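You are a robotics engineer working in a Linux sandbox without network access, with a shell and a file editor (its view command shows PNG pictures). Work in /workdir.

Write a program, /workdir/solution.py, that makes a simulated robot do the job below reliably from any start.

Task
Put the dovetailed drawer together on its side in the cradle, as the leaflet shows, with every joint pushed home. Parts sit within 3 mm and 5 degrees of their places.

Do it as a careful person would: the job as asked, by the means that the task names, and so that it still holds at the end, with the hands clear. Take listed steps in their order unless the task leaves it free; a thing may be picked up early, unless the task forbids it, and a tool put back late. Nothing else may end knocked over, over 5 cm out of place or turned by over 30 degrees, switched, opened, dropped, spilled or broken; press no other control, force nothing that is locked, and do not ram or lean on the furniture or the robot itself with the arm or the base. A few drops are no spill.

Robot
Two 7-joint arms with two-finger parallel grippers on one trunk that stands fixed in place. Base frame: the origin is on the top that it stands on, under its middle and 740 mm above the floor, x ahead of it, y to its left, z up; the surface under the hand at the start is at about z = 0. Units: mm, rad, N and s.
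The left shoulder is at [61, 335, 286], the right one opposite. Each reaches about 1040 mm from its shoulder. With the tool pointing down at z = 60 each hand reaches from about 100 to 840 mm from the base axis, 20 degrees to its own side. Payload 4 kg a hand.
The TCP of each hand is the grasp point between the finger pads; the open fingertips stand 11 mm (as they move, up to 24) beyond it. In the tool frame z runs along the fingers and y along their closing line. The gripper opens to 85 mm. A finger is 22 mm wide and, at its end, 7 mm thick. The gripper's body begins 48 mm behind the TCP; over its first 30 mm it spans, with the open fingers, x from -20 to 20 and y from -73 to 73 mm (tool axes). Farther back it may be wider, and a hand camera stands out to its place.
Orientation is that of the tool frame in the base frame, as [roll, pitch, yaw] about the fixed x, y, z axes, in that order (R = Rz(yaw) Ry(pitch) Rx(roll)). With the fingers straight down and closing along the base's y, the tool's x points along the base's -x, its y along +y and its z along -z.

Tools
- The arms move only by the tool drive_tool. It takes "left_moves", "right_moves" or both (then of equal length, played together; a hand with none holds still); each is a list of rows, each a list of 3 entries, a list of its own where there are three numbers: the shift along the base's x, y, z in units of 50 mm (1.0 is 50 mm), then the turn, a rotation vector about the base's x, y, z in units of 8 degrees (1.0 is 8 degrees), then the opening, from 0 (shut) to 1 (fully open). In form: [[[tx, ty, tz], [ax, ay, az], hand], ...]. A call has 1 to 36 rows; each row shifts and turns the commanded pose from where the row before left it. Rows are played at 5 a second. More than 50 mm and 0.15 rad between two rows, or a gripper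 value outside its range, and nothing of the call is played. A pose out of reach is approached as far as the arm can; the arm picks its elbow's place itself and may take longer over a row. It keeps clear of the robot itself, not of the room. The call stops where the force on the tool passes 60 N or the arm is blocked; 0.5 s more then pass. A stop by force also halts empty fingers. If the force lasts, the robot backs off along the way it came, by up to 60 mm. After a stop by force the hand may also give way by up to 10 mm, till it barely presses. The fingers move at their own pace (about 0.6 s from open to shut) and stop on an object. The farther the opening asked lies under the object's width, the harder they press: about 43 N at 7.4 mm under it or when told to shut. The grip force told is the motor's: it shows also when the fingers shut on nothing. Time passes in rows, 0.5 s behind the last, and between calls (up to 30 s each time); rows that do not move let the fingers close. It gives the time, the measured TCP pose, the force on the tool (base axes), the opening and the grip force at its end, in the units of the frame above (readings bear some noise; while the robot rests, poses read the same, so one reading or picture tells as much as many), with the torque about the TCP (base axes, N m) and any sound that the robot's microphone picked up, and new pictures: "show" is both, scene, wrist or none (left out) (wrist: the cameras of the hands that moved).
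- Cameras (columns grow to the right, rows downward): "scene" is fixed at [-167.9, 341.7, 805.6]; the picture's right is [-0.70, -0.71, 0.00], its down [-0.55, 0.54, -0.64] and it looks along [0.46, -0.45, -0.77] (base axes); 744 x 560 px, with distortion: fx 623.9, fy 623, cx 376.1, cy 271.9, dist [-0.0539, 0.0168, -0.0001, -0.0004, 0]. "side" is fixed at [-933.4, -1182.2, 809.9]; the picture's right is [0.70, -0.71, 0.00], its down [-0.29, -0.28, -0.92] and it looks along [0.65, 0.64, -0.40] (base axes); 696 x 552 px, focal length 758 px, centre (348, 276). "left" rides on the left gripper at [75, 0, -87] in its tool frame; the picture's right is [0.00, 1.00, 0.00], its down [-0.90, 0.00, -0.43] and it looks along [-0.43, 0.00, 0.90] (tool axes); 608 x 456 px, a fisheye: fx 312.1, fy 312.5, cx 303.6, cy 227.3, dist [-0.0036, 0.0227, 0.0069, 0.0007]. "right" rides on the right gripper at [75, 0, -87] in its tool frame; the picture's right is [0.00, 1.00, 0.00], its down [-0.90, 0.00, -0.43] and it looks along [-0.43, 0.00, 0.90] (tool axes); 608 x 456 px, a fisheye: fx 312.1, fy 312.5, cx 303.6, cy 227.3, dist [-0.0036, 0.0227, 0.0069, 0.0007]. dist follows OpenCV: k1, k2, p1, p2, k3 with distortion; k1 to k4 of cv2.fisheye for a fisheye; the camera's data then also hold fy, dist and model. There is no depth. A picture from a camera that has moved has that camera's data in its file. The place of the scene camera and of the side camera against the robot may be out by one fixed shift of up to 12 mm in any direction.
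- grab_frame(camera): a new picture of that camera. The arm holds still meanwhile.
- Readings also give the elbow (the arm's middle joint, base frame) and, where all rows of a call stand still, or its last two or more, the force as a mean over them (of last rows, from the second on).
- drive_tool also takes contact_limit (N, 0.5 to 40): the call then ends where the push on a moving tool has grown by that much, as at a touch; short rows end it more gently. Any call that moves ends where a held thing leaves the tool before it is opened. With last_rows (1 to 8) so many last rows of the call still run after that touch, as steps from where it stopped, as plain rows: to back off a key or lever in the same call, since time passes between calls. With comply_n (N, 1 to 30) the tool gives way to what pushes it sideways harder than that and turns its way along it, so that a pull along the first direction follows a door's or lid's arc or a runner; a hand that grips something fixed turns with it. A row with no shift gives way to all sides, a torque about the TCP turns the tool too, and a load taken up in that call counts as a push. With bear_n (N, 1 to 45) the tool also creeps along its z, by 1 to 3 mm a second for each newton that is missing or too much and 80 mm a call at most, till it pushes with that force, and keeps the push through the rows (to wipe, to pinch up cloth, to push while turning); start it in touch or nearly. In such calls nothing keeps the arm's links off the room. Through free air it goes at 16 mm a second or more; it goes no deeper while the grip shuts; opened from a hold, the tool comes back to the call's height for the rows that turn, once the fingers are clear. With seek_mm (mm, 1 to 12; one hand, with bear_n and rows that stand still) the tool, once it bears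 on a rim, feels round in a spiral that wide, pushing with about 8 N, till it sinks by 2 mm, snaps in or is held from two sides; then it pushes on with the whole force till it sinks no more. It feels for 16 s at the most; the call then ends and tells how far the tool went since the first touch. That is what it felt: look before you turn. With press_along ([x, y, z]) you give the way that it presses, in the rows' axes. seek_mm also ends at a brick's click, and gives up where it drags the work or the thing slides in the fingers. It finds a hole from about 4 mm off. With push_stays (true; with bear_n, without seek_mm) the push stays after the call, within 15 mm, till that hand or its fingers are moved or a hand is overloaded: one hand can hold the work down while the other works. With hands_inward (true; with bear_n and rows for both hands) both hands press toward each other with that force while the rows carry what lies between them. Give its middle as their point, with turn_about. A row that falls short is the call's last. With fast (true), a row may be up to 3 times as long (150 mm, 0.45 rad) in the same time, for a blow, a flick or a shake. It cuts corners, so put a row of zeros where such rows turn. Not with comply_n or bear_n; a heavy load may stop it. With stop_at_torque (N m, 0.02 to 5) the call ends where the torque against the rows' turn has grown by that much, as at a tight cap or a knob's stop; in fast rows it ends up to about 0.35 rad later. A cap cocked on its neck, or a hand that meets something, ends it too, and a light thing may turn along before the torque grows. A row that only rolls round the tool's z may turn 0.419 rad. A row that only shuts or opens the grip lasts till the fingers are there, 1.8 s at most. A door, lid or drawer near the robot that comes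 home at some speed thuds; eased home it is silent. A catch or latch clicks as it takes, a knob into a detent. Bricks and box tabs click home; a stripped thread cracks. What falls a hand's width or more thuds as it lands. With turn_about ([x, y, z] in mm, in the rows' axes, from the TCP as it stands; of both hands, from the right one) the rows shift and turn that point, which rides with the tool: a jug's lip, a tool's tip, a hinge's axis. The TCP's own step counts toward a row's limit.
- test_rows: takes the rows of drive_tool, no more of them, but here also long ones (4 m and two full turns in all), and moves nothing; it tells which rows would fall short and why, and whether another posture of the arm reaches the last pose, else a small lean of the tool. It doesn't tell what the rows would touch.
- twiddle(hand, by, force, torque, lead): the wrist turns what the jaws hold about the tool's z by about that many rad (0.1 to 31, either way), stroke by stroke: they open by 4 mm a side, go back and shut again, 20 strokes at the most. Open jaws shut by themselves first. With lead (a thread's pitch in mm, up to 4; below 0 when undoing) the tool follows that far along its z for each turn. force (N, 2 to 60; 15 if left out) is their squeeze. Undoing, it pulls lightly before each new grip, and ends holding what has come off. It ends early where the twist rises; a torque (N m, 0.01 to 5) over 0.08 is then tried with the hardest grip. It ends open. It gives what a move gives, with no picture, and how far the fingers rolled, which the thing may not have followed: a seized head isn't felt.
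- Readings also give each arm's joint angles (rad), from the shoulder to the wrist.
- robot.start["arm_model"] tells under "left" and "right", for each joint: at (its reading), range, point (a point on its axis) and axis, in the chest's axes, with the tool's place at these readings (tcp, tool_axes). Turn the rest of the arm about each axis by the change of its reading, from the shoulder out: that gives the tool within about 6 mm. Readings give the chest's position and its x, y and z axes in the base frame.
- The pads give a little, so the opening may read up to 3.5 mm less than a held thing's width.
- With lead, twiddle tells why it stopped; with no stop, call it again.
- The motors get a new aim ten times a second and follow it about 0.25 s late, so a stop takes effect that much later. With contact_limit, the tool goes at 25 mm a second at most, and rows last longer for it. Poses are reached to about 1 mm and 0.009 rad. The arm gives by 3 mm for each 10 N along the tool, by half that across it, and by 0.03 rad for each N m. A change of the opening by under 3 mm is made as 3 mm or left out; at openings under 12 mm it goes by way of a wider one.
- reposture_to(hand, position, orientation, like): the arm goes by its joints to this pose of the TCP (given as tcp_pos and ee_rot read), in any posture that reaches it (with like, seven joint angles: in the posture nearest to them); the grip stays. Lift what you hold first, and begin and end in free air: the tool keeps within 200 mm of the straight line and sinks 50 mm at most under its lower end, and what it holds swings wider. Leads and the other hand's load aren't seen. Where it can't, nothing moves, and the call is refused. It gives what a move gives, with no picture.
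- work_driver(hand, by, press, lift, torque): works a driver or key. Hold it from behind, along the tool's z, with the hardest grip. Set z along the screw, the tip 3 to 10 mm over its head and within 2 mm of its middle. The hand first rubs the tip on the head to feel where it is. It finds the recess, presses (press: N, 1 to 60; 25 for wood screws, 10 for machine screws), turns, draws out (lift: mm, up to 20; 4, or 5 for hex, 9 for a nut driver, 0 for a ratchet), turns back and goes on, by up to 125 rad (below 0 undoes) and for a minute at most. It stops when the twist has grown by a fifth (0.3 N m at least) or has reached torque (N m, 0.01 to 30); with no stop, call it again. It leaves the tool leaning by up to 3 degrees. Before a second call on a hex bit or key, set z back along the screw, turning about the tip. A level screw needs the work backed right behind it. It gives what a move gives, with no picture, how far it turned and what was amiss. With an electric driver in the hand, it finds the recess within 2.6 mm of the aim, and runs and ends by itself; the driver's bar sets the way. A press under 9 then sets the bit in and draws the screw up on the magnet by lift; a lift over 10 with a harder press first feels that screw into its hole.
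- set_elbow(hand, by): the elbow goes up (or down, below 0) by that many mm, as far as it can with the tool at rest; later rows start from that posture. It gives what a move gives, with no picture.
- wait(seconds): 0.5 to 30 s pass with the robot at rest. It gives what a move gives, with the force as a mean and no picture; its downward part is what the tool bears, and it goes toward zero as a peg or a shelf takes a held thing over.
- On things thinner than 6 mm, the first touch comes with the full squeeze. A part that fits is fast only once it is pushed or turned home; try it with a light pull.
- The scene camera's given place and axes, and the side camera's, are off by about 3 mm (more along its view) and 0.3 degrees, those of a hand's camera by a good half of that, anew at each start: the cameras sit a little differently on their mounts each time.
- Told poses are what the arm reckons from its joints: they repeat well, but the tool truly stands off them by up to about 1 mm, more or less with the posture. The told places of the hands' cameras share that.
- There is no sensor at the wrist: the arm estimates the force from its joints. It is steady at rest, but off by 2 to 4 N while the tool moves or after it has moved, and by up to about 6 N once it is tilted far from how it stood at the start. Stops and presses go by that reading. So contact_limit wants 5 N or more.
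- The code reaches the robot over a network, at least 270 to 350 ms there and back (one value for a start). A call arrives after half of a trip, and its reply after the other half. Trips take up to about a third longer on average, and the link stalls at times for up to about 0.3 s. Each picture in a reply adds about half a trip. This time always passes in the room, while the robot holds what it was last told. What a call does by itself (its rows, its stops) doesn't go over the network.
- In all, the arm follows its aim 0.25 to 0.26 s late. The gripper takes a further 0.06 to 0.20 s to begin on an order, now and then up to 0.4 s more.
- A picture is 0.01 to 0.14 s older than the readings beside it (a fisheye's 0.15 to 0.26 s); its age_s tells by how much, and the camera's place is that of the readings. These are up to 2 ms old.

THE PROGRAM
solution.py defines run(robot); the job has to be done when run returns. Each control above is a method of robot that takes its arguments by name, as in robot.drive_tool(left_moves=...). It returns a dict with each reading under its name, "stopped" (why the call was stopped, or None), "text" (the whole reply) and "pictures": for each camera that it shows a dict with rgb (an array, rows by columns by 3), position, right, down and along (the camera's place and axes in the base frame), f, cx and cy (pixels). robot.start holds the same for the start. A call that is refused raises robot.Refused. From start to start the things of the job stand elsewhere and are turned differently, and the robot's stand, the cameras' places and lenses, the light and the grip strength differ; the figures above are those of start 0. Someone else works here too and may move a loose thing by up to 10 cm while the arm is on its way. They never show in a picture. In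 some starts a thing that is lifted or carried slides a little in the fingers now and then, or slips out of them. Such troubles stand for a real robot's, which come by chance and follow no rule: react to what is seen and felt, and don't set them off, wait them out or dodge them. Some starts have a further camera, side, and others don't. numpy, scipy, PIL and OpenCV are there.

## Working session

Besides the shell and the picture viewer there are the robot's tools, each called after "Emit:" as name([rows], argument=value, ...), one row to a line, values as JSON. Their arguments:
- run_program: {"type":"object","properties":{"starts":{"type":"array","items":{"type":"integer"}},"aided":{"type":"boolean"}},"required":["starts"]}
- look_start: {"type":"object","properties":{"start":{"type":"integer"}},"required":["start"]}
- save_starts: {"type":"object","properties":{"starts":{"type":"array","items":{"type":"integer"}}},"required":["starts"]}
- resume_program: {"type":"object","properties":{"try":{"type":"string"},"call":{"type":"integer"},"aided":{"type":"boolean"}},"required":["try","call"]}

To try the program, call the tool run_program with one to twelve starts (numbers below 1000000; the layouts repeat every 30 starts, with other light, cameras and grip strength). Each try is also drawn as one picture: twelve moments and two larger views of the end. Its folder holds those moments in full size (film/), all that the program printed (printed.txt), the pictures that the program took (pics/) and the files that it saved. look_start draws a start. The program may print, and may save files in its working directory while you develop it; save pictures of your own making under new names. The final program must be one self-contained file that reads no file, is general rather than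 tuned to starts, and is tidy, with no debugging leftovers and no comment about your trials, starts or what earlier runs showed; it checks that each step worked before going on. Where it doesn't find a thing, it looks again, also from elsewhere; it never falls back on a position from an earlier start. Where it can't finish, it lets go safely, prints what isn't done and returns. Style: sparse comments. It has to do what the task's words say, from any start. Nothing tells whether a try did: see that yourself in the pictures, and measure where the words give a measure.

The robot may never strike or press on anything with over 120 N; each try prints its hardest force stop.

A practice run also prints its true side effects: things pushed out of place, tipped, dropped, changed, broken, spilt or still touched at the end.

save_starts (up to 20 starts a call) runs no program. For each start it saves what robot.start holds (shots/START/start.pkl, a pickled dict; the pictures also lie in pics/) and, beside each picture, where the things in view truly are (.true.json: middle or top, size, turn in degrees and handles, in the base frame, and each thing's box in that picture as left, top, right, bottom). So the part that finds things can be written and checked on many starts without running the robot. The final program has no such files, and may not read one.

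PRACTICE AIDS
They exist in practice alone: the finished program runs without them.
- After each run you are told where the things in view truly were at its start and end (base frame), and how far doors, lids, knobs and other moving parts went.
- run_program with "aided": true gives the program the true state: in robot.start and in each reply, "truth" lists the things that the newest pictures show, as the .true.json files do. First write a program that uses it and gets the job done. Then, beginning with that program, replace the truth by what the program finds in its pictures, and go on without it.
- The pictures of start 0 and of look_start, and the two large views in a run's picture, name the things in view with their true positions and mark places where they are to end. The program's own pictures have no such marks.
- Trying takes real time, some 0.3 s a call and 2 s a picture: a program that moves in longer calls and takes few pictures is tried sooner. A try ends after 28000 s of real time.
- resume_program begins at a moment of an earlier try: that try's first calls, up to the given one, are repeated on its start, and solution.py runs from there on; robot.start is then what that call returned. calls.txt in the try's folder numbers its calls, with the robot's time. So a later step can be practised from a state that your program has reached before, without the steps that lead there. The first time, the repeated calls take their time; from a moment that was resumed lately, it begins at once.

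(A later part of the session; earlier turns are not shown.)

```bash
cd /workdir; cat src/c_fit.py src/d_hand.py
```

```text
# ---------------------------------------------------------------- pictures

class View:
    """A picture from a hand's fisheye camera; points are given in the camera's frame."""

    def __init__(self, picture):
        self.rgb = np.asarray(picture["rgb"])[..., :3].astype(np.float32)
        u, _, v = np.linalg.svd(np.array([picture["right"], picture["down"], picture["along"]], float).T)
        self.told = pose(picture["position"], u @ v)
        self.focal = np.array([picture["f"], picture["fy"]])
        self.centre = np.array([picture["cx"], picture["cy"]])
        self.dist = np.asarray(picture["dist"], float)
        self.size = np.array(self.rgb.shape[1::-1])
        self.shares = None

    def stretch(self, angle):
        a2, k = angle * angle, self.dist
        return 1 + a2 * (k[0] + a2 * (k[1] + a2 * (k[2] + a2 * k[3])))

    def project(self, P):
        r = np.hypot(P[..., 0], P[..., 1]) + 1e-9
        angle = np.minimum(np.arctan2(r, P[..., 2]), 1.5)
        return P[..., :2] * (angle * self.stretch(angle) / r)[..., None] * self.focal + self.centre

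    def rays(self, uv):
        flat = (uv - self.centre) / self.focal
        angle = r = np.linalg.norm(flat, axis=-1, keepdims=True) + 1e-9
        for _ in range(6):
            angle = r / self.stretch(angle)
        return np.concatenate([flat / r * np.sin(angle), np.cos(angle)], -1)

    def shows(self, uv, margin=4):
        inside = ((uv > margin) & (uv < self.size - 1 - margin)).all(-1)
        return inside & (np.linalg.norm((uv - self.centre) / self.focal, axis=-1) < 1.12)


def sample(image, uv):
    flat = uv.reshape(-1, 2).astype(np.float32)
    padded = np.zeros((-(-len(flat) // 512) * 512 or 512, 2), np.float32)
    padded[:len(flat)] = flat
    out = cv2.remap(image, padded.reshape(-1, 512, 2), None, cv2.INTER_LINEAR, borderMode=cv2.BORDER_REPLICATE)
    return out.reshape(len(padded), -1)[:len(flat)].reshape(uv.shape[:-1] + image.shape[2:])


def visible_edges(view, shape, T, blockers=()):
    """Edge samples of a shape that the camera sees; T and the blockers' poses are in its frame."""
    P = shape.points + 0.12 * shape.outward
    keep = np.flatnonzero(view.shows(view.project(apply(T, P))))
    keep = keep[shape.entry(inv(T)[:3, 3], P[keep]) > 1]
    for solid, S in blockers:
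        to_solid = inv(S)
        keep = keep[solid.entry(to_solid[:3, 3], apply(to_solid @ T, P[keep] + 0.5 * shape.outward[keep])) > 1]
    uv = view.project(apply(T, shape.points[keep]))
    step = view.project(apply(T, shape.points[keep] + 0.5 * shape.along[keep])) - uv
    long_enough = np.linalg.norm(step, axis=1) * np.linalg.norm(apply(T, shape.points[keep]), axis=1) > 25
    normal = unit(step)[:, ::-1] * (1, -1)
    return keep[long_enough], uv[long_enough], normal[long_enough]


def crowded(uv, normal, gap=2.2):
    """Which samples have another edge running too close beside them to be told apart."""
    out = np.zeros(len(uv), bool)
    i, j = cKDTree(uv).query_pairs(4.0, output_type="ndarray").T
    across = np.abs(((uv[j] - uv[i]) * normal[i]).sum(1))
    close = (np.abs((normal[i] * normal[j]).sum(1)) > 0.9) & (across > 0.35) & (across < gap)
    out[i[close]] = out[j[close]] = True
    return out


def find_edges(view, uv, normal, reach):
    """Offset along each normal to the likeliest colour step, and how clear that step is."""
    s = np.arange(-np.ceil(2 * reach) - 2, np.ceil(2 * reach) + 2.1, 0.5)
    tangent = normal[:, ::-1] * (1, -1)
    lines = uv[:, None] + s[None, :, None] * normal[:, None]
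    colour = sum(sample(view.rgb, lines + t * tangent[:, None]) for t in (-1.2, 0, 1.2)) / 3
    slope = np.linalg.norm(ndimage.gaussian_filter1d(colour, 1.3, axis=1, order=1), axis=2) * 2
    contrast = slope / (colour.mean(2) + 45)
    peak = np.zeros(slope.shape, bool)
    peak[:, 2:-2] = ((slope[:, 1:-1] >= slope[:, :-2]) & (slope[:, 1:-1] > slope[:, 2:]))[:, 1:-1]
    clear = np.clip((contrast - 0.025) / 0.09, 0, 1)
    best = np.clip((peak * clear * (1 + np.minimum(contrast, 0.5)) * np.exp(-0.5 * (s / reach) ** 2)).argmax(1), 1, len(s) - 2)
    n = np.arange(len(uv))
    a, b, c = slope[n, best - 1], slope[n, best], slope[n, best + 1]
    offset = s[best] + 0.25 * np.clip((a - c) / np.minimum(a - 2 * b + c, -1e-6), -1, 1)
    return offset, (peak * clear)[n, best]


class Fit:
    """Moves parameters until the edges of shapes lie on the edges in the pictures.

    layout(x) lists (view, shape, pose in the camera's frame, blockers); spread is each
    parameter's prior deviation about zero.
    """

    def __init__(self, layout, spread, reaches=(5, 3.5, 2.5, 1.8, 1.2, 1.0, 1.0), start=None):
        spread = np.asarray(spread, float)
        x = np.zeros(len(spread)) if start is None else np.array(start, float)
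        delta = np.minimum(spread * 1e-2, 1e-3)
        for reach in reaches:
            self.matches = []
            for view, shape, T, blockers in layout(x):
                index, uv, normal = visible_edges(view, shape, T, blockers)
                offset, clear = find_edges(view, uv, normal, reach)
                weight = clear * np.where(crowded(uv, normal), 0.15, 1)
                # errors along one edge go together, so long edges count less for each sample
                weight /= np.sqrt(1 + np.bincount(shape.line[index], minlength=1)[shape.line[index]] / 6)
                self.matches.append((index, uv + offset[:, None] * normal, normal, weight, clear))
            weight = np.concatenate([m[3] for m in self.matches])
            r = self.residuals(layout(x))
            J = np.array([(self.residuals(layout(x + d)) - r) / d.sum() for d in np.diag(delta)]).T
            noise, step = max(0.45, 0.45 * reach), np.zeros(len(x))
            for _ in range(4):
                w = weight / noise ** 2 / (1 + ((r + J @ step) / (1.3 * noise)) ** 2) ** 2
                H = (J.T * w) @ J + np.diag(spread ** -2.0)
                step = -np.linalg.solve(H, (J.T * w) @ r + x / spread ** 2)
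            x = x + step
        self.x, self.covariance = x, np.linalg.inv(H)
        self.errors = self.residuals(layout(x))
        hit = np.concatenate([np.minimum(1, 2 * m[4]) for m in self.matches]) * np.exp(-0.5 * (self.errors / 0.9) ** 2)
        self.hits = np.split(hit, np.cumsum([len(m[0]) for m in self.matches])[:-1])
        self.count = len(hit)
        self.quality = hit.sum() / (len(hit) + 10)
        self.evidence = (hit - 0.4).sum()

    def residuals(self, placed):
        return np.concatenate([((view.project(apply(T, shape.points[index])) - target) * normal).sum(1)
                               for (view, shape, T, _), (index, target, normal, *_) in zip(placed, self.matches)])


# ---------------------------------------------------------------- the arms

DOWN = np.diag([-1.0, 1.0, -1.0])
MOUNT = pose([75.1, 0, -87.6], turn([-0.349, -0.349, 1.5427]))


def spin_of(R):
    """The part of a rotation that is about the vertical."""
    x, y, z, w = Rotation.from_matrix(R).as_quat()
    return (2 * np.arctan2(z, w) + np.pi) % (2 * np.pi) - np.pi


def ball_joint(R):
    """Both sets of turns about z, y and z that make up a rotation."""
    a, b = heading(R[:, 2]), np.arccos(np.clip(R[2, 2], -1, 1))
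    c = heading((turn(-b * Y) @ turn(-a * Z) @ R)[:, 0])
    return np.array([(a, b, c), (a - np.pi * np.sign(a), -b, c - np.pi * np.sign(c))])


class Arm:
    """The arm as two ball joints and an elbow, near enough to choose postures and foresee joint moves."""

    def __init__(self, model, chest):
        points = np.array(model["point"]) + chest
        links = np.diff([points[0], *points[1::2], np.add(model["tcp"], chest)], axis=0)
        self.shoulder, self.ranges = np.r_[points[0, :2], points[1, 2]], np.array(model["range"])
        self.lengths, self.signs, self.flange = np.linalg.norm(links[1:], axis=1), np.ones(7), np.eye(3)
        self.signs[::2] = np.sign((links * model["axis"][::2]).sum(1))
        self.flange = self.tool_at(model["at"])[:3, :3].T @ np.transpose(model["tool_axes"])

    def tool_at(self, q):
        q = self.signs * q
        upper = turn(q[0] * Z) @ turn(q[1] * Y) @ turn(q[2] * Z)
        fore = upper @ turn(q[3] * Y)
        hand = fore @ turn(q[4] * Z) @ turn(q[5] * Y) @ turn(q[6] * Z)
        return pose(self.shoulder + self.lengths @ [R[:, 2] for R in (upper, fore, hand)], hand @ self.flange)

    def joints_for(self, tool, swivel):
        a, b, c = self.lengths
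        way = apply(tool, -c * Z) - self.shoulder
        d = np.linalg.norm(way)
        if not abs(a - b) < d < a + b:
            return None
        hinge = turn(swivel * way / d) @ unit(np.cross(Z, way))
        u = turn(-np.arccos((a * a + d * d - b * b) / (2 * a * d)) * hinge) @ way / d
        upper, bend = np.array([np.cross(hinge, u), hinge, u]).T, np.arccos((d * d - a * a - b * b) / (2 * a * b))
        shoulder = min(ball_joint(upper), key=lambda q: abs(q[2]))
        wrist = min(ball_joint((upper @ turn(bend * Y)).T @ tool[:3, :3] @ self.flange.T), key=lambda q: abs(q[0]))
        return self.signs * np.r_[shoulder, bend, wrist]

    def posture(self, tools):
        """The strain and the first joint angles of the best way to pass through these poses, elbow up."""
        best = np.inf, None
        for swivel in (0, 0.25, -0.25, 0.5, -0.5):
            qs = [self.joints_for(tool, swivel) for tool in tools]
            if any(q is None for q in qs):
                break
            room = np.minimum(qs - self.ranges[:, 0], self.ranges[:, 1] - qs).min(0) / (1, 1, 1, 0.25, 1, 0.4, 1)
            strain = 2 * abs(swivel) + 0.15 / max(room.min(), 1e-3)
            if room.min() > 0.2 and np.ptp(qs, axis=0).max() < 2 and strain < best[0]:
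                best = strain, qs[0]
            if room.min() > 0.6:
                break
        return best


class Setback(Exception):
    """A step didn't work; lost is the part whose place is no longer known."""

    def __init__(self, why, lost=None):
        super().__init__(why)
        self.lost = lost


class Hand:
    def __init__(self, robot, name):
        self.robot, self.name = robot, name
        self.arm = Arm(robot.start["arm_model"][name], np.array(robot.start["chest position"]))
        self.mount, self.load, self.span = MOUNT, None, 0
        self.gripped = self.hold = None
        self.read(robot.start)
        self.aim, self.opening = self.tool, min(1.0, self.width / 85)

    def read(self, reply):
        def of(key):
            return np.array(reply[f"{self.name}_{key}"], float)
        self.tool = pose(of("tcp_pos"), Rotation.from_euler("xyz", of("ee_rot")).as_matrix())
        self.force, self.joints = of("force"), of("joint angles")
        self.width, self.squeeze = float(of("grip_width")), float(of("finger_force"))
        self.reply = reply

    def calibrate(self, view):
        """Finds how the camera sits on the hand from its sight of the open fingers."""
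        pads = Shape(pad_pieces(self.width), step=1.5)
        links = Solid(hand_pieces(self.width)[2:6:2])

        def layout(x):
            T = inv(MOUNT @ twist(x))
            return [(view, pads, T, [(links, T)])]
        fit = max((Fit(layout, [1.5, 1.5, 3] + [0.002] * 3, (6, 4, 3, 2, 1.5, 1, 1), np.r_[start, 0, 0, 0])
                   for start in box((-1.5, 1.5), (-1.5, 1.5), (-4, 0, 4))), key=lambda f: f.evidence)
        if fit.quality > 0.35:
            self.mount = MOUNT @ twist(fit.x)

    @staticmethod
    def path(start, goal, pace=45.0):
        shift, spin = (goal - start)[:3, 3], turn_of(goal[:3, :3] @ start[:3, :3].T)
        n = int(max(np.linalg.norm(shift) / pace, np.linalg.norm(spin) / 0.14)) + 1
        return [pose(start[:3, 3] + s * shift, turn(s * spin) @ start[:3, :3]) for s in np.arange(1, n + 1) / n]

    def rows(self, poses):
        # the robot keeps its aim to 0.1 mm, so only whole steps of that size are sent
        return [[((b[:3, 3].round(1) - a[:3, 3].round(1)) / 50).tolist(),
                 (turn_of(b[:3, :3] @ a[:3, :3].T) / (8 * DEG)).tolist(), float(self.opening)]
                for a, b in zip([self.aim] + poses, poses)]

    def check_load(self):
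        if self.load and self.width < self.span - 3.6:
            part, self.load = self.load, None
            part.pose = self.tool @ self.hold
            raise Setback(f"the {part.name} slipped out of the fingers", part)

    def play(self, poses, show=None, **options):
        """Drives through the poses; returns why the arm stopped early, or None."""
        while poses:
            now, poses = poses[:36], poses[36:]
            if show and not poses:
                options["show"] = show
            line = [self.aim] + now
            self.read(self.robot.drive_tool(**{self.name + "_moves": self.rows(now)}, **options))
            stopped = self.reply["stopped"] or ("out of reach" if "out of reach" in self.reply["text"] else None)
            if not stopped and "bear_n" not in options:
                self.aim = now[-1]
            elif "row's line" in (stopped or ""):
                self.aim = min((T for leg in zip(line, line[1:]) for T in self.path(*leg, 0.3)),
                               key=lambda T: np.linalg.norm((T - self.tool)[:3, 3]))
            else:
                self.aim = self.tool
            self.check_load()
            if stopped:
                return stopped
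        return None

    def move(self, goal, pace=45.0, rest=1, **options):
        return self.play(self.path(self.aim, goal, pace) + [goal] * rest, **options)

    def swing(self, goal, joints):
        """Goes to the goal by the joints; False if the robot refuses."""
        try:
            self.read(self.robot.reposture_to(hand=self.name, position=goal[:3, 3].round(1).tolist(), like=joints.tolist(),
                                              orientation=Rotation.from_matrix(goal[:3, :3]).as_euler("xyz").tolist()))
        except self.robot.Refused as why:
            note("REFUSED", str(why))
            return False
        self.aim = self.tool if self.reply["stopped"] else goal
        self.check_load()
        return not self.reply["stopped"]

    def land(self, goal, probes, slack, rng):
        """Comes down on the goal anew until the probes (tool frame) miss their marks by less than the slack."""
        for again in range(30):
            away = pose(goal[:3, 3] + rng.uniform((-8, -2, 5), (-4, 2, 7)), turn(rng.uniform(-0.016, 0.016, 3)) @ goal[:3, :3])
            if self.play([away, shifted(goal, 3 * Z), goal, goal], contact_limit=10):
                break
            off = twist_of(inv(self.aim) @ self.tool)
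            self.aim = self.aim @ twist(off * (0.8 if np.linalg.norm(off * (1, 1, 1, 100, 100, 100)) > 1.5 else 0.15))
            miss = np.abs(apply(self.tool, probes) - apply(goal, probes))
            if (miss[:, :2] < np.multiply(slack, 1 + again / 15)).all():
                break
        note("land", tries=again + 1)

    def grip(self, width):
        self.opening = min(1.0, width / 85)
        return self.play([self.aim] * 4)

    def view(self):
        """A picture from where the hand rests, with the camera's place and the hand as it stands in the way."""
        pictures = self.reply.get("pictures") or {}
        if self.name not in pictures:
            pictures = self.robot.grab_frame(camera=self.name)["pictures"]
        view = View(pictures[self.name])
        view.tool, view.mount, view.gripped = self.tool, self.mount, self.gripped
        view.from_base = inv(self.tool @ self.mount)
        view.hand = (Solid(hand_pieces(self.width)), inv(self.mount))
        return view
```

```bash
cd /workdir; cat src/e_find.py src/f_plan.py
```

```text
# ---------------------------------------------------------------- finding things

# Colours against the grey top, as rows of log brightness, log red/green and log green/blue.
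COLOURS = {
    "grey": [(-3.0, 0.02, 0.0), (-0.3, 0.0, -0.01), (0.15, -0.01, -0.02)],
    "white": [(0.3, -0.04, -0.07), (0.6, -0.05, -0.1)],
    "maple": [(-1.1, 0.21, 0.35), (-0.4, 0.15, 0.3), (0.0, 0.1, 0.23), (0.3, 0.03, 0.12), (0.5, 0.0, 0.04)],
    "beech": [(-1.7, 0.36, 0.5), (-0.8, 0.3, 0.42), (-0.3, 0.23, 0.3), (0.0, 0.17, 0.21), (0.25, 0.12, 0.14)],
    "walnut": [(-2.2, 0.45, 0.36), (-1.1, 0.31, 0.22), (-0.6, 0.22, 0.13), (-0.25, 0.15, 0.04)],
    "cherry": [(-1.7, 0.59, 0.44), (-1.0, 0.55, 0.41), (-0.4, 0.41, 0.28), (0.15, 0.24, 0.15)],
}
WOOD = ("maple", "beech", "walnut", "cherry")
SURE, GOOD, FAIR = 0.76, 0.62, 0.48
REACH = np.array([(40, -640), (560, 440)], float)
HALF_TURNS = [pose(R=np.diag(d)) for d in ((1, 1, 1), (1, -1, -1), (-1, 1, -1), (-1, -1, 1))]
ATTITUDES = np.array([np.eye(3), turn(90 * DEG * X), turn(90 * DEG * Y)])


def outline_mask(view, solid, T):
    """Half-size mask of where a solid at T (camera frame) stands in the picture."""
    mask = np.zeros(view.size[::-1] // 2, np.uint8)
    for corners, hull in zip(solid.pieces, solid.hulls):
        P = apply(T, np.vstack([corners, corners[hull.simplices].mean(1)]))
        if P[:, 2].min() > 5:
            cv2.fillConvexPoly(mask, cv2.convexHull(np.round(view.project(P) / 2).astype(np.int32)), 1)
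    return cv2.dilate(mask, np.ones((3, 3), np.uint8)) > 0


def colour_shares(view):
    """Half-size maps of how likely each pixel is of each colour; all zero where the hand hides the view."""
    if view.shares is None:
        logs = np.log(cv2.resize(view.rgb, None, fx=0.5, fy=0.5, interpolation=cv2.INTER_AREA) + 3)
        colour = np.dstack([logs[..., 1], logs[..., 0] - logs[..., 1], logs[..., 1] - logs[..., 2]])
        uv = np.dstack(np.meshgrid(*[2 * np.arange(n) + 0.5 for n in view.size // 2]))
        seen = view.shows(uv, 0) & ~outline_mask(view, *view.hand)
        camera = inv(view.from_base)
        rays = view.rays(uv) @ camera[:3, :3].T
        ground = camera[:2, 3] - rays[..., :2] * camera[2, 3] / np.minimum(rays[..., 2:], -0.01)
        on_top = seen & ((ground > REACH[0]) & (ground < REACH[1] - 100)).all(-1)
        pixels = colour[on_top if on_top.sum() > 3000 else seen]
        top = np.array([5.0, 0.04, 0.1])
        for width in (0.14, 0.1, 0.06, 0.06):
            apart = np.linalg.norm((pixels - top) * (0.15, 1, 0.7), axis=1)
            top = np.median(pixels[apart <= max(width, np.quantile(apart, 0.05))], axis=0)
        light, red, yellow = np.moveaxis(colour - top, 2, 0)
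        likely = {}
        for name, rows in COLOURS.items():
            at, reds, yellows = np.array(rows).T
            wide = (1 if name in WOOD else 0.7) * (1 + 0.5 * np.maximum(0, -light))
            far = (((red - np.interp(light, at, reds)) / 0.035) ** 2 + ((yellow - np.interp(light, at, yellows)) / 0.055) ** 2) \
                / wide ** 2 + ((light - np.clip(light, at[0], at[-1])) / 0.15) ** 2
            likely[name] = (1 + far / 8) ** -5
        total = sum(likely.values()) + 1e-9
        view.shares = {name: (seen * p / total).astype(np.float32) for name, p in likely.items()}
    return view.shares


def skin(centre, half, step):
    """Points on a box's faces, with normals as long as the area that each stands for."""
    points, normals = [], []
    counts = np.ceil(2 * np.asarray(half) / step).astype(int)
    for axis, sign in itertools.product(range(3), (1, -1)):
        lines = [h * ((2 * np.arange(n) + 1) / n - 1) for h, n in zip(half, counts)]
        lines[axis] = [sign * half[axis]]
        P = box(*lines)
        points.append(P + centre)
        normals.append(np.tile(sign * np.eye(3)[axis] * 4 * np.prod(half) / half[axis] / len(P), (len(P), 1)))
    return np.vstack(points), np.vstack(normals)


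class Thing:
    """paint lists boxes (centre, half sizes, colours) that make up its coarse look; alike are
    the half turns that leave it unchanged, unlike those that only its details tell apart."""

    def __init__(self, name, shape, paint, alike=(0,), unlike=(0,), home=None, entry=0):
        self.name, self.shape, self.paint, self.home, self.entry = name, shape, paint, home, entry
        self.alike, self.unlike = [HALF_TURNS[i] for i in alike], [HALF_TURNS[i] for i in unlike]
        self.half = np.array(paint[0][1], float)
        self.bounds = np.vstack([box(*np.c_[np.subtract(c, h), np.add(c, h)]) for c, h, _ in paint])
        self.body = Solid(np.split(self.bounds, len(paint)))
        self.core = skin(paint[0][0], np.maximum(0.1, self.half - 4), 8)[0]
        self.colours = {c for _, _, colours in paint for c in colours}
        self.loose, self.pose, self.fitted, self.leans = home is not None, None, False, False


class Search:
    """Looks for the poses at which a thing's coarse look covers the most pixels of its colour."""

    def __init__(self, thing, views, known, area):
        self.thing, self.views, self.area, self.rng = thing, views, area, np.random.default_rng(0)
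        self.maps = []
        for view in views:
            shares = colour_shares(view)
            claims = [(other.colours, outline_mask(view, other.body, view.from_base @ other.pose)) for other in known]
            covered = sum((mask for _, mask in claims), np.zeros(shares["grey"].shape)) > 0
            maps = []
            for _, _, colours in thing.paint:
                worth = 0
                for colour, share in shares.items():
                    claimed = sum((mask for own, mask in claims if colour in own), np.zeros(share.shape)) > 0
                    gain = np.where(claimed, 0.15, 1) * colours[colour] if colour in colours else \
                        np.where(covered, 0.1, 1) * (-1 if colour == "grey" else -0.3)
                    worth = worth + gain * share
                maps.append(np.pad(worth.astype(np.float32), 1))
            self.maps.append(maps)

    def worth(self, k, patch, P):
        uv = np.clip((self.views[k].project(P) + 0.5) / 2 + 1, 0, self.views[k].size // 2 + 1).astype(int)
        return self.maps[k][patch][uv[..., 1], uv[..., 0]]

    def score(self, p, R, step):
        total = np.zeros(len(p))
        for patch, (centre, half, _) in enumerate(self.thing.paint):
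            points, normals = (a.astype(np.float32) for a in skin(centre, half, step))
            for k, view in enumerate(self.views):
                at = apply(view.from_base, p).astype(np.float32)
                near = np.flatnonzero(view.shows(view.project(at), -80))
                turned = (view.from_base[:3, :3] @ R[near]).astype(np.float32).transpose(0, 2, 1)
                P = points @ turned + at[near, None]
                area = np.maximum(0, -((normals @ turned) * P).sum(2)) / (P * P).sum(2) ** 1.5
                total[near] += (area * self.worth(k, patch, P)).sum(1) * view.focal.prod()
        return total

    def settle(self, p, R, rise):
        low = (R[:, 2] @ self.thing.bounds.T).min(1)
        p[:, :2] = np.clip(p[:, :2], *self.area)
        p[:, 2] = np.clip(p[:, 2], -low, rise - low)
        return p, R

    def scatter(self, count, attitudes):
        R = attitudes[self.rng.integers(len(attitudes), size=12 * count)]
        p, R = self.settle(np.c_[self.rng.uniform(*self.area, (len(R), 2)), np.zeros(len(R))], R, 0)
        worths = np.array([self.worth(k, 0, apply(view.from_base, p)) for k, view in enumerate(self.views)])
        chance = np.maximum(0, worths.sum(0) / ((worths != 0).sum(0) + 0.5)) ** 2 + 1e-4
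        pick = self.rng.choice(len(p), count, p=chance / chance.sum())
        return p[pick], Rotation.from_rotvec(np.outer(self.rng.uniform(0, 2 * np.pi, count), Z)).as_matrix() @ R[pick]

    def distinct(self, p, R, scores, count):
        ends = np.hstack([p, (np.abs(R) * self.thing.half).reshape(-1, 9)])
        chosen, left = [], np.argsort(-scores)
        while len(left) and len(chosen) < count:
            chosen.append(left[0])
            left = left[np.linalg.norm(ends[left] - ends[left[0]], axis=1) > 22]
        return p[chosen], R[chosen], scores[chosen]

    def best(self, attitudes, lean, rise, count=3, brood=14):
        size = self.thing.half.max()
        p, R = self.scatter(4000, attitudes)
        scores = self.score(p, R, size / 2)
        for keep, spread, step in ((30, 12, size / 3), (12, 6, size / 5), (6, 3, size / 9), (count + 1, 1.5, size / 12)):
            p, R, _ = self.distinct(p, R, scores, keep)
            scores = self.score(p, R, step)
            for _ in range(8):
                shape = (len(p) * brood, 6)
                noise = self.rng.normal(size=shape) * self.rng.choice([0, 0, 0.5, 1.2, 3], shape) * spread
                Q = R.repeat(brood, 0)
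                turns = Rotation.from_rotvec(noise[:, 3:] * (lean, lean, 1) / (size + 20)).as_matrix()
                q, Q = self.settle(p.repeat(brood, 0) + (Q @ noise[:, :3, None])[..., 0], turns @ Q, rise)
                tried = self.score(q, Q, step).reshape(-1, brood)
                better = np.flatnonzero(tried.max(1) > scores)
                pick = brood * better + tried.argmax(1)[better]
                p[better], R[better], scores[better] = q[pick], Q[pick], tried.max(1)[better]
        p, R, scores = self.distinct(p, R, scores, count)
        return [pose(a, b) for a, b, s in zip(p, R, scores) if s > max(0, 0.3 * scores[0])]


def supported(thing, T, known, shift, tilt):
    """The pose and its spread, given that a board on its edge has that edge level, on the top or in a slot."""
    if not thing.loose:
        return T, [shift, shift, 1, 0.003, 0.003, tilt]
    spread = [shift] * 3 + [tilt] * 3
    thin, *others = np.argsort(thing.half)
    edge, post = sorted(others, key=lambda axis: abs(T[2, axis]))
    if abs(T[2, edge]) < 0.07 and abs(T[2, post]) > 0.9:
        normal = np.cross(T[:3, edge], T[:3, post])
        T, spread[3 + thin] = pose(T[:3, 3], turn(-np.arctan(T[2, edge] / T[2, post]) * normal) @ T[:3, :3]), 0.003
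        slotted = thing.shape is PANEL or any(k.shape is BLOCK and (np.abs(apply(inv(k.pose), T[:3, 3])) < k.half)[:2].all()
                                              for k in known)
        gap = apply(T, thing.shape.corners)[:, 2].min() - SLOT_FLOOR * slotted
        if abs(gap) < 6:
            T, spread[post] = shifted(T, -gap * Z), 0.3
    return T, spread


def fit_pose(thing, T, views, known, spread, pivot=np.eye(4), start=np.zeros(6)):
    """Fits a thing's edges near the pose T; the fit also gets the pose, and how much of it has the thing's colour."""
    def placed(x):
        return T @ pivot @ twist(x) @ inv(pivot)

    def layout(x):
        at, slack = placed(x), np.r_[0, 0, x[6:]].reshape(-1, 2)
        return [(view, thing.shape, pose([*off, 0]) @ view.from_base @ at, hidden)
                for view, hidden, off in zip(views, blockers, slack)]

    blockers = [[view.hand] + [(k.body, view.from_base @ k.pose) for k in known] for view in views]
    slack = np.full(2 * len(views) - 2, 0.8)
    fit = Fit(layout, np.r_[spread, slack], (5, 3.5, 2.5, 1.8, 1.2, 1.0), np.r_[start, 0 * slack])
    fit.pose = placed(fit.x)
    fit.colour = colour_match(thing, [item[:1] + item[2:] for item in layout(fit.x)])
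    points = apply(fit.pose, thing.core)
    buried = np.min([points[:, 2]] + [k.shape.gaps(apply(inv(k.pose), points)) for k in known], axis=0) < -1.5
    fit.merit = fit.quality * min(1, fit.colour / (0.7 if thing.loose else 0.5)) * max(0, 1 - 1.5 * buried.mean())
    fit.layout = layout
    return fit


def refine(thing, T, views, known, shift=5.0, tilt=0.1):
    T, spread = supported(thing, T, known, shift, tilt)
    return fit_pose(thing, T, views, known, spread)


def colour_match(thing, sights):
    points, normals = skin(*thing.paint[0][:2], 6)
    right = seen = 0
    for view, T, blockers in sights:
        P = apply(T, points)
        facing = -(normals @ T[:3, :3].T * unit(P)).sum(1)
        keep = (facing > 0) & view.shows(view.project(P))
        for solid, S in blockers:
            keep &= solid.entry(inv(S)[:3, 3], apply(inv(S), P)) > 1
        u, v = (view.project(P[keep]) / 2).astype(int).T
        shares = colour_shares(view)
        right += sum(shares[colour][v, u] for colour in thing.colours) @ facing[keep]
        seen += sum(share[v, u] for share in shares.values()) @ facing[keep]
    return right / (seen + 1)


def best_views(T, views, count):
    def cost(view):
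        P = apply(view.from_base, T[:3, 3])
        solid, S = view.hand
        hidden = not view.shows(view.project(P), 15) or solid.entry(inv(S)[:3, 3], apply(inv(S), P[None]))[0] < 1
        return np.linalg.norm(P) + 1000 * hidden
    return sorted(views, key=cost)[:count]


def polish(thing, fit, views, known, hops):
    """Tries the other ways round, and starts the fit again from poses nearby while it is poor."""
    rng = np.random.default_rng(0)
    for hop in range(hops + 1):
        if hop in (0, hops) or fit.merit > SURE:
            fit = max([fit] + [refine(thing, fit.pose @ flip, views, known) for flip in thing.unlike[1:]],
                      key=lambda f: f.evidence + 30 * (f.pose[2, 2] > 0.9))
        if fit.merit > SURE or hop == hops:
            return fit
        nudge = rng.normal(size=6) * rng.choice([0, 1], 6) * (7, 7, 7, 0.08, 0.08, 0.08)
        fit = max(fit, refine(thing, fit.pose @ twist(nudge * (1 if thing.loose else np.array([1, 1, 0, 0, 0, 1]))), views, known),
                  key=lambda f: f.merit)


def locate(thing, views, known, area=REACH):
    """The best fit of a thing anywhere in the area: first as it usually stands, then lying in any way."""
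    search, best = Search(thing, views, known, area), None
    stances = [(ATTITUDES[:1], 0, 10), (ATTITUDES, 0, 10), (ATTITUDES, 1, 32), (ATTITUDES, 1, 70)]
    stances = stances if thing.loose else [(ATTITUDES[:1], 0, 0)] * 3
    for stance in stances:
        fits = [refine(thing, T, best_views(T, views, 4), known) for T in search.best(*stance)]
        for fit in sorted(fits, key=lambda f: -f.merit)[:2]:
            if fit.merit > 0.15:
                fit = polish(thing, fit, best_views(fit.pose, views, 4), known, 8)
                best = fit if best is None or fit.merit > best.merit else best
                if best.merit > GOOD:
                    return best
    return best


def make_things():
    """Everything to be found, large things first; homes are in the lower side's frame."""
    board = (HALF_WIDTH, BOARD / 2, INNER_HEIGHT / 2 + 8)
    middle, end, every, o = BOARD / 2 + INNER_HEIGHT / 2, HALF_LENGTH - BOARD / 2 + 0.5, (0, 1, 2, 3), (0, 0, 0)
    maple, beech, pale = {"maple": 1, "beech": 0.2}, {"beech": 1}, {"maple": 1, "beech": 1}
    plate = [((0, y, -10), (47, 8, 4), {"walnut": 3, "cherry": 2}) for y in (-116, 116)]
    things = [
        Thing("cradle", CRADLE, [((0, 0, -5), (44, 108, 7), pale), ((0, 0, 4), (27, 85, 2), maple)] + plate, unlike=(0, 3)),
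        Thing("slotted block", BLOCK, [(o, (100, 37.5, 15), beech)]),
        Thing("bottom", PANEL, [(o, (2, 85, 51), pale)], alike=every, home=pose([19, 0, middle - 0.3]), entry=112),
        Thing("panel block", PANEL_BLOCK, [(o, (27.5, 60, 15), beech)]),
        *[Thing(name + " divider", DIVIDER, [(o, (22, 4, 52), {"cherry": 1})], alike=every,
                home=pose([-6.6, y, middle - 0.6]), entry=GROOVE_DEPTH) for name, y in (("first", HOUSING), ("second", -HOUSING))],
        Thing("upper side", UPPER, [(o, (HALF_WIDTH, HALF_LENGTH - 2, BOARD / 2), maple)], unlike=every,
              home=pose([0, 0, 2 * middle]), entry=PIN_LENGTH),
        Thing("back", BACK, [(o, board, maple)], unlike=every, home=pose([0, -end, middle]), entry=PIN_LENGTH),
        Thing("front", FRONT, [(o, board, {"walnut": 1})], unlike=every, home=pose([0, end, middle]), entry=PIN_LENGTH),
        Thing("board rest", REST, [((0, 0, -3.5), (58, 7, 3.5), beech)] + [((x, 0, 0), (7, 34, 7), beech) for x in (-65, 65)])]
    return {thing.name: thing for thing in things}


# ---------------------------------------------------------------- choosing grasps

def column(x, y, radius, top):
    return prism([(x + radius * np.cos(t), y + radius * np.sin(t)) for t in np.arange(10) * np.pi / 5], (0, top))


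STAND = Shape([box((-60, 72), (-45, 45), (0, 105)), column(0, 0, 26, 450),
               column(61, 335, 55, 340), column(61, -335, 55, 340)], step=8)
HEADROOM, TALL = 31, 280


@functools.lru_cache(maxsize=None)
def hand_solid(width):
    return Solid(hand_pieces(width) + WRIST_PIECES)


class Grasp:
    """A way to hold a part: hold is its pose in the tool's frame, span its thickness between the pads."""

    def __init__(self, hold, span, cost):
        self.hold, self.span, self.cost = hold, span, cost
        self.opening = int(min(85, span + 22))


def grasps(part, T):
    """The ways to hold a part that lies at T, with the tool coming from above."""
    R, corners = T[:3, :3], apply(T, part.shape.corners if part.shape is not FRONT else BACK.corners)
    thin, wide, long = R.T[np.argsort(part.half)]
    frames = [(thin, long, 0), (thin, wide, 0), (wide, long, 0)]
    if abs(long[2]) < 0.6 and min(abs(thin[2]), abs(wide[2])) > 0.2:
        frames.append((unit(np.cross(long, Z)), long, 3))
    for closing, along, skew in frames + [(wide, thin, 0)]:
        down = np.cross(closing, along)
        down *= -np.sign(down[2])
        span, length, depth = (np.ptp(corners @ axis) for axis in (closing, along, down))
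        if span > 70 or down[2] > -0.5:
            continue
        across = (corners @ closing).max() - span / 2 - T[:3, 3] @ closing
        top = (corners @ down).min() - T[:3, 3] @ down
        pad = pad_pieces(span)[0] * (1, 0, 1)
        room = max(0, length / 2 - 14)
        for tilt, side, s in itertools.product(np.arange(-60, 61, 15) * DEG, (1, -1), np.linspace(-room, room, 7 if room > 20 else 1)):
            z = turn(tilt * closing) @ down
            axes = np.array([np.cross(side * closing, z), side * closing, z]).T
            if z[2] > -0.45 or skew and abs(tilt) > 0.3:
                continue
            tip = (pad @ axes.T @ down).max()
            bite = depth - 2 if skew else min(33, depth - 1.5)
            tool = pose(T[:3, 3] + across * closing + (s if room > 20 else 0) * along + (top + bite - tip) * down, axes)
            yield Grasp(inv(tool) @ T, span, skew + 3 * (span > 20))


class Planner:
    """Rates tool poses by how well they keep off the things around."""

    def __init__(self, part, things):
        self.solids = [(STAND, np.eye(4))] + [(t.shape, t.pose) for t in things]
        self.points = np.vstack([apply(T, shape.points[::2]) for shape, T in self.solids])
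        outline = ConvexHull(np.vstack([self.points[:, :2], apply(part.pose, part.bounds)[:, :2]])).equations
        self.far_side = outline[outline[:, 0] > 0.5]

    def cost(self, tool, width):
        """Infinite where the hand would touch something on its last way in."""
        if tool[2, 2] > -0.45:
            return np.inf
        hand = hand_solid(width)
        corners = apply(tool, hand.corners)
        if corners[:, 2].min() < 0.8:
            return np.inf
        P = apply(inv(tool), self.points)
        P = P[(np.abs(P[:, :2]) < 110).all(1) & (P[:, 2] < 45)]
        gap = min(hand.gaps(np.vstack([P, P + 25 * Z])).min(initial=30), *[
            shape.gaps(apply(inv(T), corners)).min() for shape, T in self.solids if len(shape.pieces) < 8])
        # what stands beyond the things that were found is unknown, and may be tall
        outside = (corners[corners[:, 2] < TALL, :2] @ self.far_side[:, :2].T + self.far_side[:, 2]).max(initial=0)
        lean = np.arccos(-tool[2, 2])
        return np.inf if gap < 1.5 or outside > 85 else 4 / gap + max(0, outside - 50) / 20 + 2 * lean ** 2 + 0.3 * (1 + tool[0, 0])


def fits_in_hand(part, grasp):
    hand = Solid(hand_solid(int(grasp.span) + 8).pieces[2:])
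    return hand.gaps(apply(grasp.hold, part.shape.points[::3])).min() > 1.5


def suits_fitting(part, grasp):
    """Parts go in held from above, and those that stand on edge by their faces."""
    return abs(grasp.hold[2, 2]) > 0.85 and (grasp.span < 20 or part.shape is UPPER)


class Floor:
    """Knows how far each place on the top is from anything that stands there."""

    def __init__(self, views, things):
        self.origin, self.step = np.array([70.0, -520.0]), 8
        cells = np.dstack(np.meshgrid(np.arange(55), np.arange(110), [0], indexing="ij")) * float(self.step) + (*self.origin, 0)
        bare = np.zeros(cells.shape[:2], bool)
        for view in views:
            uv = view.project(apply(view.from_base, cells))
            bare |= view.shows(uv) & (sample(colour_shares(view)["grey"], uv / 2) > 0.6)
        for solid, T in [(STAND, np.eye(4))] + [(t.body, t.pose) for t in things]:
            for piece in solid.pieces:
                edges = ConvexHull(apply(T, piece)[:, :2]).equations
                bare &= (cells[..., :2] @ edges[:, :2].T + edges[:, 2]).max(-1) > 0
        self.room = self.step * ndimage.distance_transform_edt(np.pad(bare, 1))[1:-1, 1:-1]
        self.spots = cells[::3, ::3].reshape(-1, 3)

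    def places(self, part, R, count=3):
        """The roomiest places for a part that is turned by R, each with a cost."""
        corners = part.shape.corners @ R.T
        outline = skin((0, 0, 0), part.half, 25)[0] @ R.T
        cells = ((self.spots[:, None] + outline)[..., :2] - self.origin) / self.step
        room = ndimage.map_coordinates(self.room, np.moveaxis(cells, 2, 0), order=1).min(1)
        costs = 60 / np.clip(room, 1, 70) + np.linalg.norm((self.spots[:, :2] - (290, 0)) * (2, 1), axis=1) / 300
        chosen = []
        for k in np.argsort(costs):
            if room[k] > 14 and len(chosen) < count and all(np.linalg.norm(self.spots[k] - self.spots[j]) > 70 for j in chosen):
                chosen.append(k)
        return [(costs[k], pose(self.spots[k] - corners[:, 2].min() * Z, R)) for k in chosen]
```

```bash
cd /workdir; sed -n 1,290p src/g_job.py
```

```text
# ---------------------------------------------------------------- the job

ORDER = ("front", "back", "bottom", "first divider", "second divider", "upper side")
RAILS = Solid(cradle_pieces())
LOOKOUTS = {"right": [(410, -360), (410, -110), (230, -130), (230, -430)],
            "left": [(410, 300), (410, 80), (230, 60), (230, 250)]}
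PARKING = {"left": pose([300, 450, 360], DOWN), "right": pose([300, -520, 360], DOWN)}
DRAWER_TOP = 129
# how far a fitted part may shift and turn about its foot
PLAYS = {FRONT: (0.3, 0.6, 0.2, 0.01, 0.003, 0.008), BACK: (0.3, 0.6, 0.2, 0.01, 0.003, 0.008),
         PANEL: (0.3, 0.5, 0.2, 0.002, 0.004, 0.002), DIVIDER: (1.5, 0.25, 0.2, 0.003, 0.003, 0.006),
         UPPER: (0.5, 1, 0.5, 0.005, 0.005, 0.004)}
# how far along x and y a part is swayed when it stands on something short of its seat
SWEEPS = {FRONT: (0.3, 0.6), BACK: (0.3, 0.6), PANEL: (1.1, 0), DIVIDER: (0, 0.9), UPPER: (0.8, 0.8)}


class Job:
    def __init__(self, robot):
        self.hands = [Hand(robot, "right"), Hand(robot, "left")]
        self.things = make_things()
        self.cradle, self.parts = self.things["cradle"], [self.things[name] for name in ORDER]
        self.views, self.sights, self.frame = [], [], None
        self.rng = np.random.default_rng(0)

    def known(self, *but):
        held = [hand.load for hand in self.hands]
        return [t for t in self.things.values() if t.pose is not None and t not in but and t not in held]

    def fitted(self):
        return [part for part in self.parts if part.fitted]

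    # ---- getting about

    @staticmethod
    def bulk(load=None, hold=None):
        """Corners of the hand and its load, in the tool's frame."""
        points = hand_solid(85).corners
        return np.vstack([points, apply(hold, load.bounds)]) if load else points

    def skyline(self):
        return max([DRAWER_TOP] + [apply(t.pose, t.bounds)[:, 2].max() for t in self.known()])

    def raised(self, tool, bulk, extra=0):
        """The pose above, at which the hand and its load pass over everything."""
        return shifted(tool, max(0, self.skyline() + HEADROOM + extra - apply(tool, bulk)[:, 2].min()) * Z)

    def sweeps_clear(self, hand, start, end, bulk):
        swept = np.array([apply(hand.arm.tool_at(q), bulk) for q in np.linspace(start, end, 16)])
        low = swept[swept[..., 2] < TALL]
        return swept[..., 2].min() > self.skyline() + 9 and STAND.gaps(swept.reshape(-1, 3)).min() > 8 and \
            low[:, 0].max(initial=0) < max(swept[[0, -1], :, 0].max(), 400) + 15

    def travel(self, hand, goal, *then, show=None):
        """Up, across and down to the goal, in a posture that suits the poses to come; False if out of reach."""
        for other in self.hands:
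            if other is not hand and goal is not PARKING[hand.name]:
                self.park(other)
        bulk = self.bulk(hand.load, hand.hold)
        for extra in (0, 45, 90, 135, 180, 225):
            start, end = (self.raised(T, bulk, extra) for T in (hand.aim, goal))
            joints = hand.arm.posture([end, goal, *then])[1]
            if joints is None:
                return False
            if np.abs(joints - hand.joints).max() < 0.45:
                way = hand.path(hand.aim, start) + [start] + hand.path(start, end) + [end]
                break
            if start[2, 3] > hand.aim[2, 3] + 1:
                self.drive(hand, hand.path(hand.aim, start))
            if self.sweeps_clear(hand, hand.joints, joints, bulk) and hand.swing(end, joints):
                way = []
                break
        else:
            return False
        note("travel", hand.name, extra=extra, swing=not way, t=hand.reply["time_s"])
        self.drive(hand, way + hand.path(end, goal) + [goal], show)
        return True

    @staticmethod
    def drive(hand, poses, show=None):
        stopped = hand.play(poses, show)
        if stopped:
            raise Setback(f"the {hand.name} hand was stopped on its way: {stopped}")

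    def rise(self, hand):
        goal = self.raised(hand.aim, self.bulk(hand.load, hand.hold))
        if goal[2, 3] > hand.aim[2, 3] + 1:
            hand.move(goal, pace=20, rest=0)

    def park(self, hand):
        if np.linalg.norm(hand.aim[:3, 3] - PARKING[hand.name][:3, 3]) > 20:
            self.travel(hand, PARKING[hand.name])

    def nearest_hand(self, point):
        return min(self.hands, key=lambda hand: np.linalg.norm((hand.tool[:3, 3] + hand.arm.shoulder) / 2 - point))

    def look_from(self, hand, spot):
        self.rise(hand)
        hand.opening = 1
        for yaw in (0, -0.4, 0.4, -0.8, 0.8):
            if self.travel(hand, pose(spot, turn(yaw * Z) @ DOWN), show="wrist"):
                return [hand.view()]
        return []

    # ---- finding

    def survey(self, near=None):
        """Looks over the whole top, and closely round a given point; finds all that has moved or is missing."""
        dx, dy = self.rng.uniform((-40, -40), (10, 40)) if self.views else (0, 0)
        self.views = [view for hand in self.hands for x, y in LOOKOUTS[hand.name]
                      for view in self.look_from(hand, [x + dx, y + dy, 330])]
        if near is not None:
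            hand = min(self.hands, key=lambda h: np.linalg.norm(h.arm.shoulder - near))
            self.views += [view for x, y in near[:2] + [(-20, -70), (-20, 70), (60, 0)]
                           for view in self.look_from(hand, [np.clip(x + dx, 160, 430), y + dy, 250])]
        for thing in self.known(self.cradle, *self.fitted()):
            if not self.follow(thing, best_views(thing.pose, self.views, 4)):
                thing.pose = None
        for thing in self.things.values():
            if thing.pose is None:
                self.accept(thing, locate(thing, self.views, self.known()))

    def accept(self, thing, fit):
        if fit is None or fit.merit < (FAIR if thing.loose or thing is self.cradle else 0.3):
            return False
        thing.pose = fit.pose
        return True

    def follow(self, thing, views):
        """Updates a thing's pose if these views show it near where it was."""
        known = self.known(thing)
        return self.accept(thing, polish(thing, refine(thing, thing.pose, views, known, 4, 0.05), views, known, 4))

    def find(self, thing):
        near, thing.pose = None if thing.pose is None else thing.pose[:3, 3], None
        for _ in range(3):
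            self.survey(near)
            if thing.pose is not None:
                return
        raise Setback(f"the {thing.name} is nowhere to be seen")

    # ---- checking

    def examine(self, part, views):
        """Fits a part as it may stand in its joints: at home, too high or leaning."""
        spread = np.multiply(PLAYS[part.shape], (1.5, 1.5, 0, 1, 1, 1)) + (0, 0, 5, 0.08 * (part.shape is not PANEL), 0, 0)
        starts = [(rise, 0) for rise in (0, GROOVE_DEPTH, PIN_LENGTH) if rise <= part.entry]
        starts += [(0, lean) for lean in (-0.2, -0.13, -0.06, 0.06, 0.13, 0.2) if part.half[1] < 50]
        home, known, foot = self.frame @ part.home, self.known(part), pose(-part.half[2] * Z)
        fit = max((fit_pose(part, home, views, known, spread, foot, (0, 0, rise, lean, 0, 0)) for rise, lean in starts),
                  key=lambda f: f.evidence)
        for flip in part.unlike[1:]:
            turned = fit_pose(part, fit.pose @ flip, views, known, PLAYS[part.shape])
            if turned.evidence > fit.evidence + 40:
                fit.pose, fit.merit = turned.pose, 0
        return fit

    def review(self):
        """Looks into the drawer from its open side, and notes which parts lean or are out of their joints."""
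        centre, upper = self.cradle.pose[:3, 3], self.parts[-1]
        hand = self.nearest_hand(centre)
        views = [view for dy in (-45, 45) for view in self.look_from(hand, [centre[0] - 50, centre[1] + dy, 210])]
        self.frame = fit_pose(self.cradle, self.cradle.pose, views, self.known(self.cradle), [1.5, 1.5, 0.7, 0.002, 0.002, 0.004]).pose
        covered = self.parts[2:5] if upper.fitted else []
        for part in self.fitted():
            part.pose = self.frame @ part.home
        for part in [p for p in self.fitted() if p not in covered]:
            fit = self.examine(part, views)
            rise, lean = fit.x[2], abs(fit.x[3])
            part.pose, part.leans = fit.pose, lean > 2 * DEG and part is not upper
            part.fitted = fit.merit > FAIR and rise + lean * HALF_LENGTH * (part is upper) < 2.2
            note("review", part.name, fit=fit, layout=fit.layout, off=fit.x[:6], ok=part.fitted, leans=part.leans)
            if not part.fitted:
                print(f"The {part.name} isn't home.")
        upper.fitted = upper.fitted and all(p.fitted and not p.leans for p in self.parts)

    def straighten(self, part):
        """Shuts the fingers gently round the place where a leaning board should stand."""
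        print(f"The {part.name} leans; setting it upright.")
        goal = self.frame @ part.home @ pose((part.half[2] - 6) * Z, DOWN)
        hand, span = self.nearest_hand(goal[:3, 3]), 2 * part.half[1]
        opening = 46 if part.shape is DIVIDER else 66
        self.rise(hand)
        hand.opening = opening / 85
        if not self.travel(hand, shifted(goal, 45 * Z), goal) or hand.move(goal, pace=5, contact_limit=7):
            raise Setback(f"the fingers can't get round the {part.name}")
        for width in np.arange(opening, span - 5, -5):
            hand.grip(width)
        hand.span = span
        self.release(hand)

    # ---- planning

    @staticmethod
    def takes(part, planner):
        """The grasps that are free where the part is, with their costs."""
        found = [(g.cost + planner.cost(part.pose @ inv(g.hold), g.opening), g) for g in grasps(part, part.pose)]
        return [(cost, g) for cost, g in found if cost < np.inf and fits_in_hand(part, g)]

    def choose(self, part, takes, goals, planner, hands):
        """The hand, grasp and goal that cost least, the strain on the arm included; None if there is no way."""
        options = []
        for (start, grasp), (extra, goal) in itertools.product(takes, goals):
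            tool = goal @ inv(grasp.hold)
            lever = np.linalg.norm(np.cross(tool[:3, 3] - goal[:3, 3], Z))
            options.append((start + extra + 1.5 * planner.cost(tool, int(grasp.span) + 10) + lever / 25, grasp, goal))
        least, best = np.inf, None
        for (cost, grasp, goal), hand in itertools.product(sorted(options, key=lambda option: option[0]), hands):
            if cost + 1 < least:
                start, end = (T @ inv(grasp.hold) for T in (part.pose, goal))
                bulk = self.bulk(part, grasp.hold)
                cost += hand.arm.posture([self.raised(end, bulk, 45), end])[0]
                if not hand.load and cost < least:
                    cost += np.linalg.norm(hand.arm.shoulder - start[:3, 3]) / 500
                    cost += hand.arm.posture([start @ pose(-100 * Z), start, self.raised(start, bulk, 45)])[0]
                if cost < least:
                    least, best = cost, (hand, grasp, goal)
        if best:
            note("plan", part.name, hand=best[0].name, cost=least, span=best[1].span, start=twist_of(part.pose @ inv(best[1].hold) @ pose(R=DOWN)), end=twist_of(best[2] @ inv(best[1].hold) @ pose(R=DOWN)))
        return best

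    def resting_places(self, part):
        """Lists of places to leave a part at: first turned as it goes in, then in any other way that it stays."""
        if part.shape is PANEL:
            block = self.things["panel block"]
            if block.pose is not None:
                slot = pose([*block.pose[:2, 3], SLOT_FLOOR + 52], block.pose[:3, :3])
                yield [(0, slot @ flip) for flip in part.alike]
            return
        floor = Floor(self.views, self.known(part))
        upright = [flip[:3, :3] for flip in part.alike if flip[0, 0] > 0]
        tipped = [turn(90 * DEG * axis) for axis in ((X, -X) if part.shape is UPPER else (X, Y, -Y))]
        for attitudes in (upright, tipped):
            yield [place for R in attitudes for yaw in np.arange(12) * 30 * DEG for place in floor.places(part, turn(yaw * Z) @ R)]

    def carry(self, part, fit=True):
        """Fits a part if it can be held the right way for that, or else sets it down elsewhere for a better hold."""
        planner = Planner(part, self.known(part))
        takes = self.takes(part, planner)
        homes = [(0, self.cradle.pose @ part.home @ flip) for flip in part.alike]
        direct = fit and self.choose(part, [t for t in takes if suits_fitting(part, t[1])], homes, planner, self.hands)
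        choices = (self.choose(part, takes, goals, planner, self.hands) for goals in self.resting_places(part))
        choice = direct or next(filter(None, choices), None)
        if not choice:
            raise Setback(f"there is no way to take hold of the {part.name}", part)
        hand, grasp, goal = choice
        self.pick(hand, part, grasp)
        if direct:
            self.insert(hand, part, goal)
        else:
            self.set_down(hand, part, goal)

    def put_away(self, hand):
        part = hand.load
        planner, held = Planner(part, self.known(part)), [(0, Grasp(hand.hold, hand.span, 0))]
        choice = next(filter(None, (self.choose(part, held, goals, planner, [hand]) for goals in self.resting_places(part))), None)
        if not choice:
            raise Setback(f"there is no place to put the {part.name}")
        self.set_down(hand, part, choice[2])

    # ---- handling

    def pick(self, hand, part, grasp):
        self.rise(hand)
        hand.opening, views = grasp.opening / 85, []
        for back in (100, 50):
            before, goal = part.pose, part.pose @ inv(grasp.hold) @ pose(-back * Z)
            if views:
                hand.move(goal, rest=2, show="wrist")
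            elif not self.travel(hand, goal, goal @ pose(back * Z), show="wrist"):
                raise Setback(f"the {part.name} is out of reach", part)
            views.append(hand.view())
            seen = self.follow(part, views)
            part.pose = min((part.pose @ flip for flip in part.alike), key=lambda T: angle_between(T, before))
            note("approach", part.name, off=twist_of(inv(before) @ part.pose))
            if not seen or angle_between(part.pose, before) > 0.25 or np.linalg.norm((part.pose - before)[:3, 3]) > 15:
                raise Setback(f"the {part.name} isn't where it was seen", part)
        goal = part.pose @ inv(grasp.hold)
        goal[2, 3] += max(0, 1.5 - apply(goal, hand_solid(int(grasp.span)).corners)[:, 2].min())
        hand.move(goal @ pose(-45 * Z), rest=0)
        if hand.move(goal, pace=6, contact_limit=8) and np.linalg.norm((hand.tool - goal)[:3, 3]) > 3:
            hand.move(goal @ pose(-60 * Z), pace=15)
            raise Setback(f"the fingers met something on their way to the {part.name}", part)
        hand.grip(0)
        note("grip", part.name, width=hand.width, squeeze=hand.squeeze, force=hand.force)
        if not grasp.span - 3.6 < hand.width < grasp.span + 5:
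            hand.grip(grasp.opening)
            hand.move(goal @ pose(-60 * Z), pace=15)
            raise Setback(f"the fingers missed the {part.name}", part)
```

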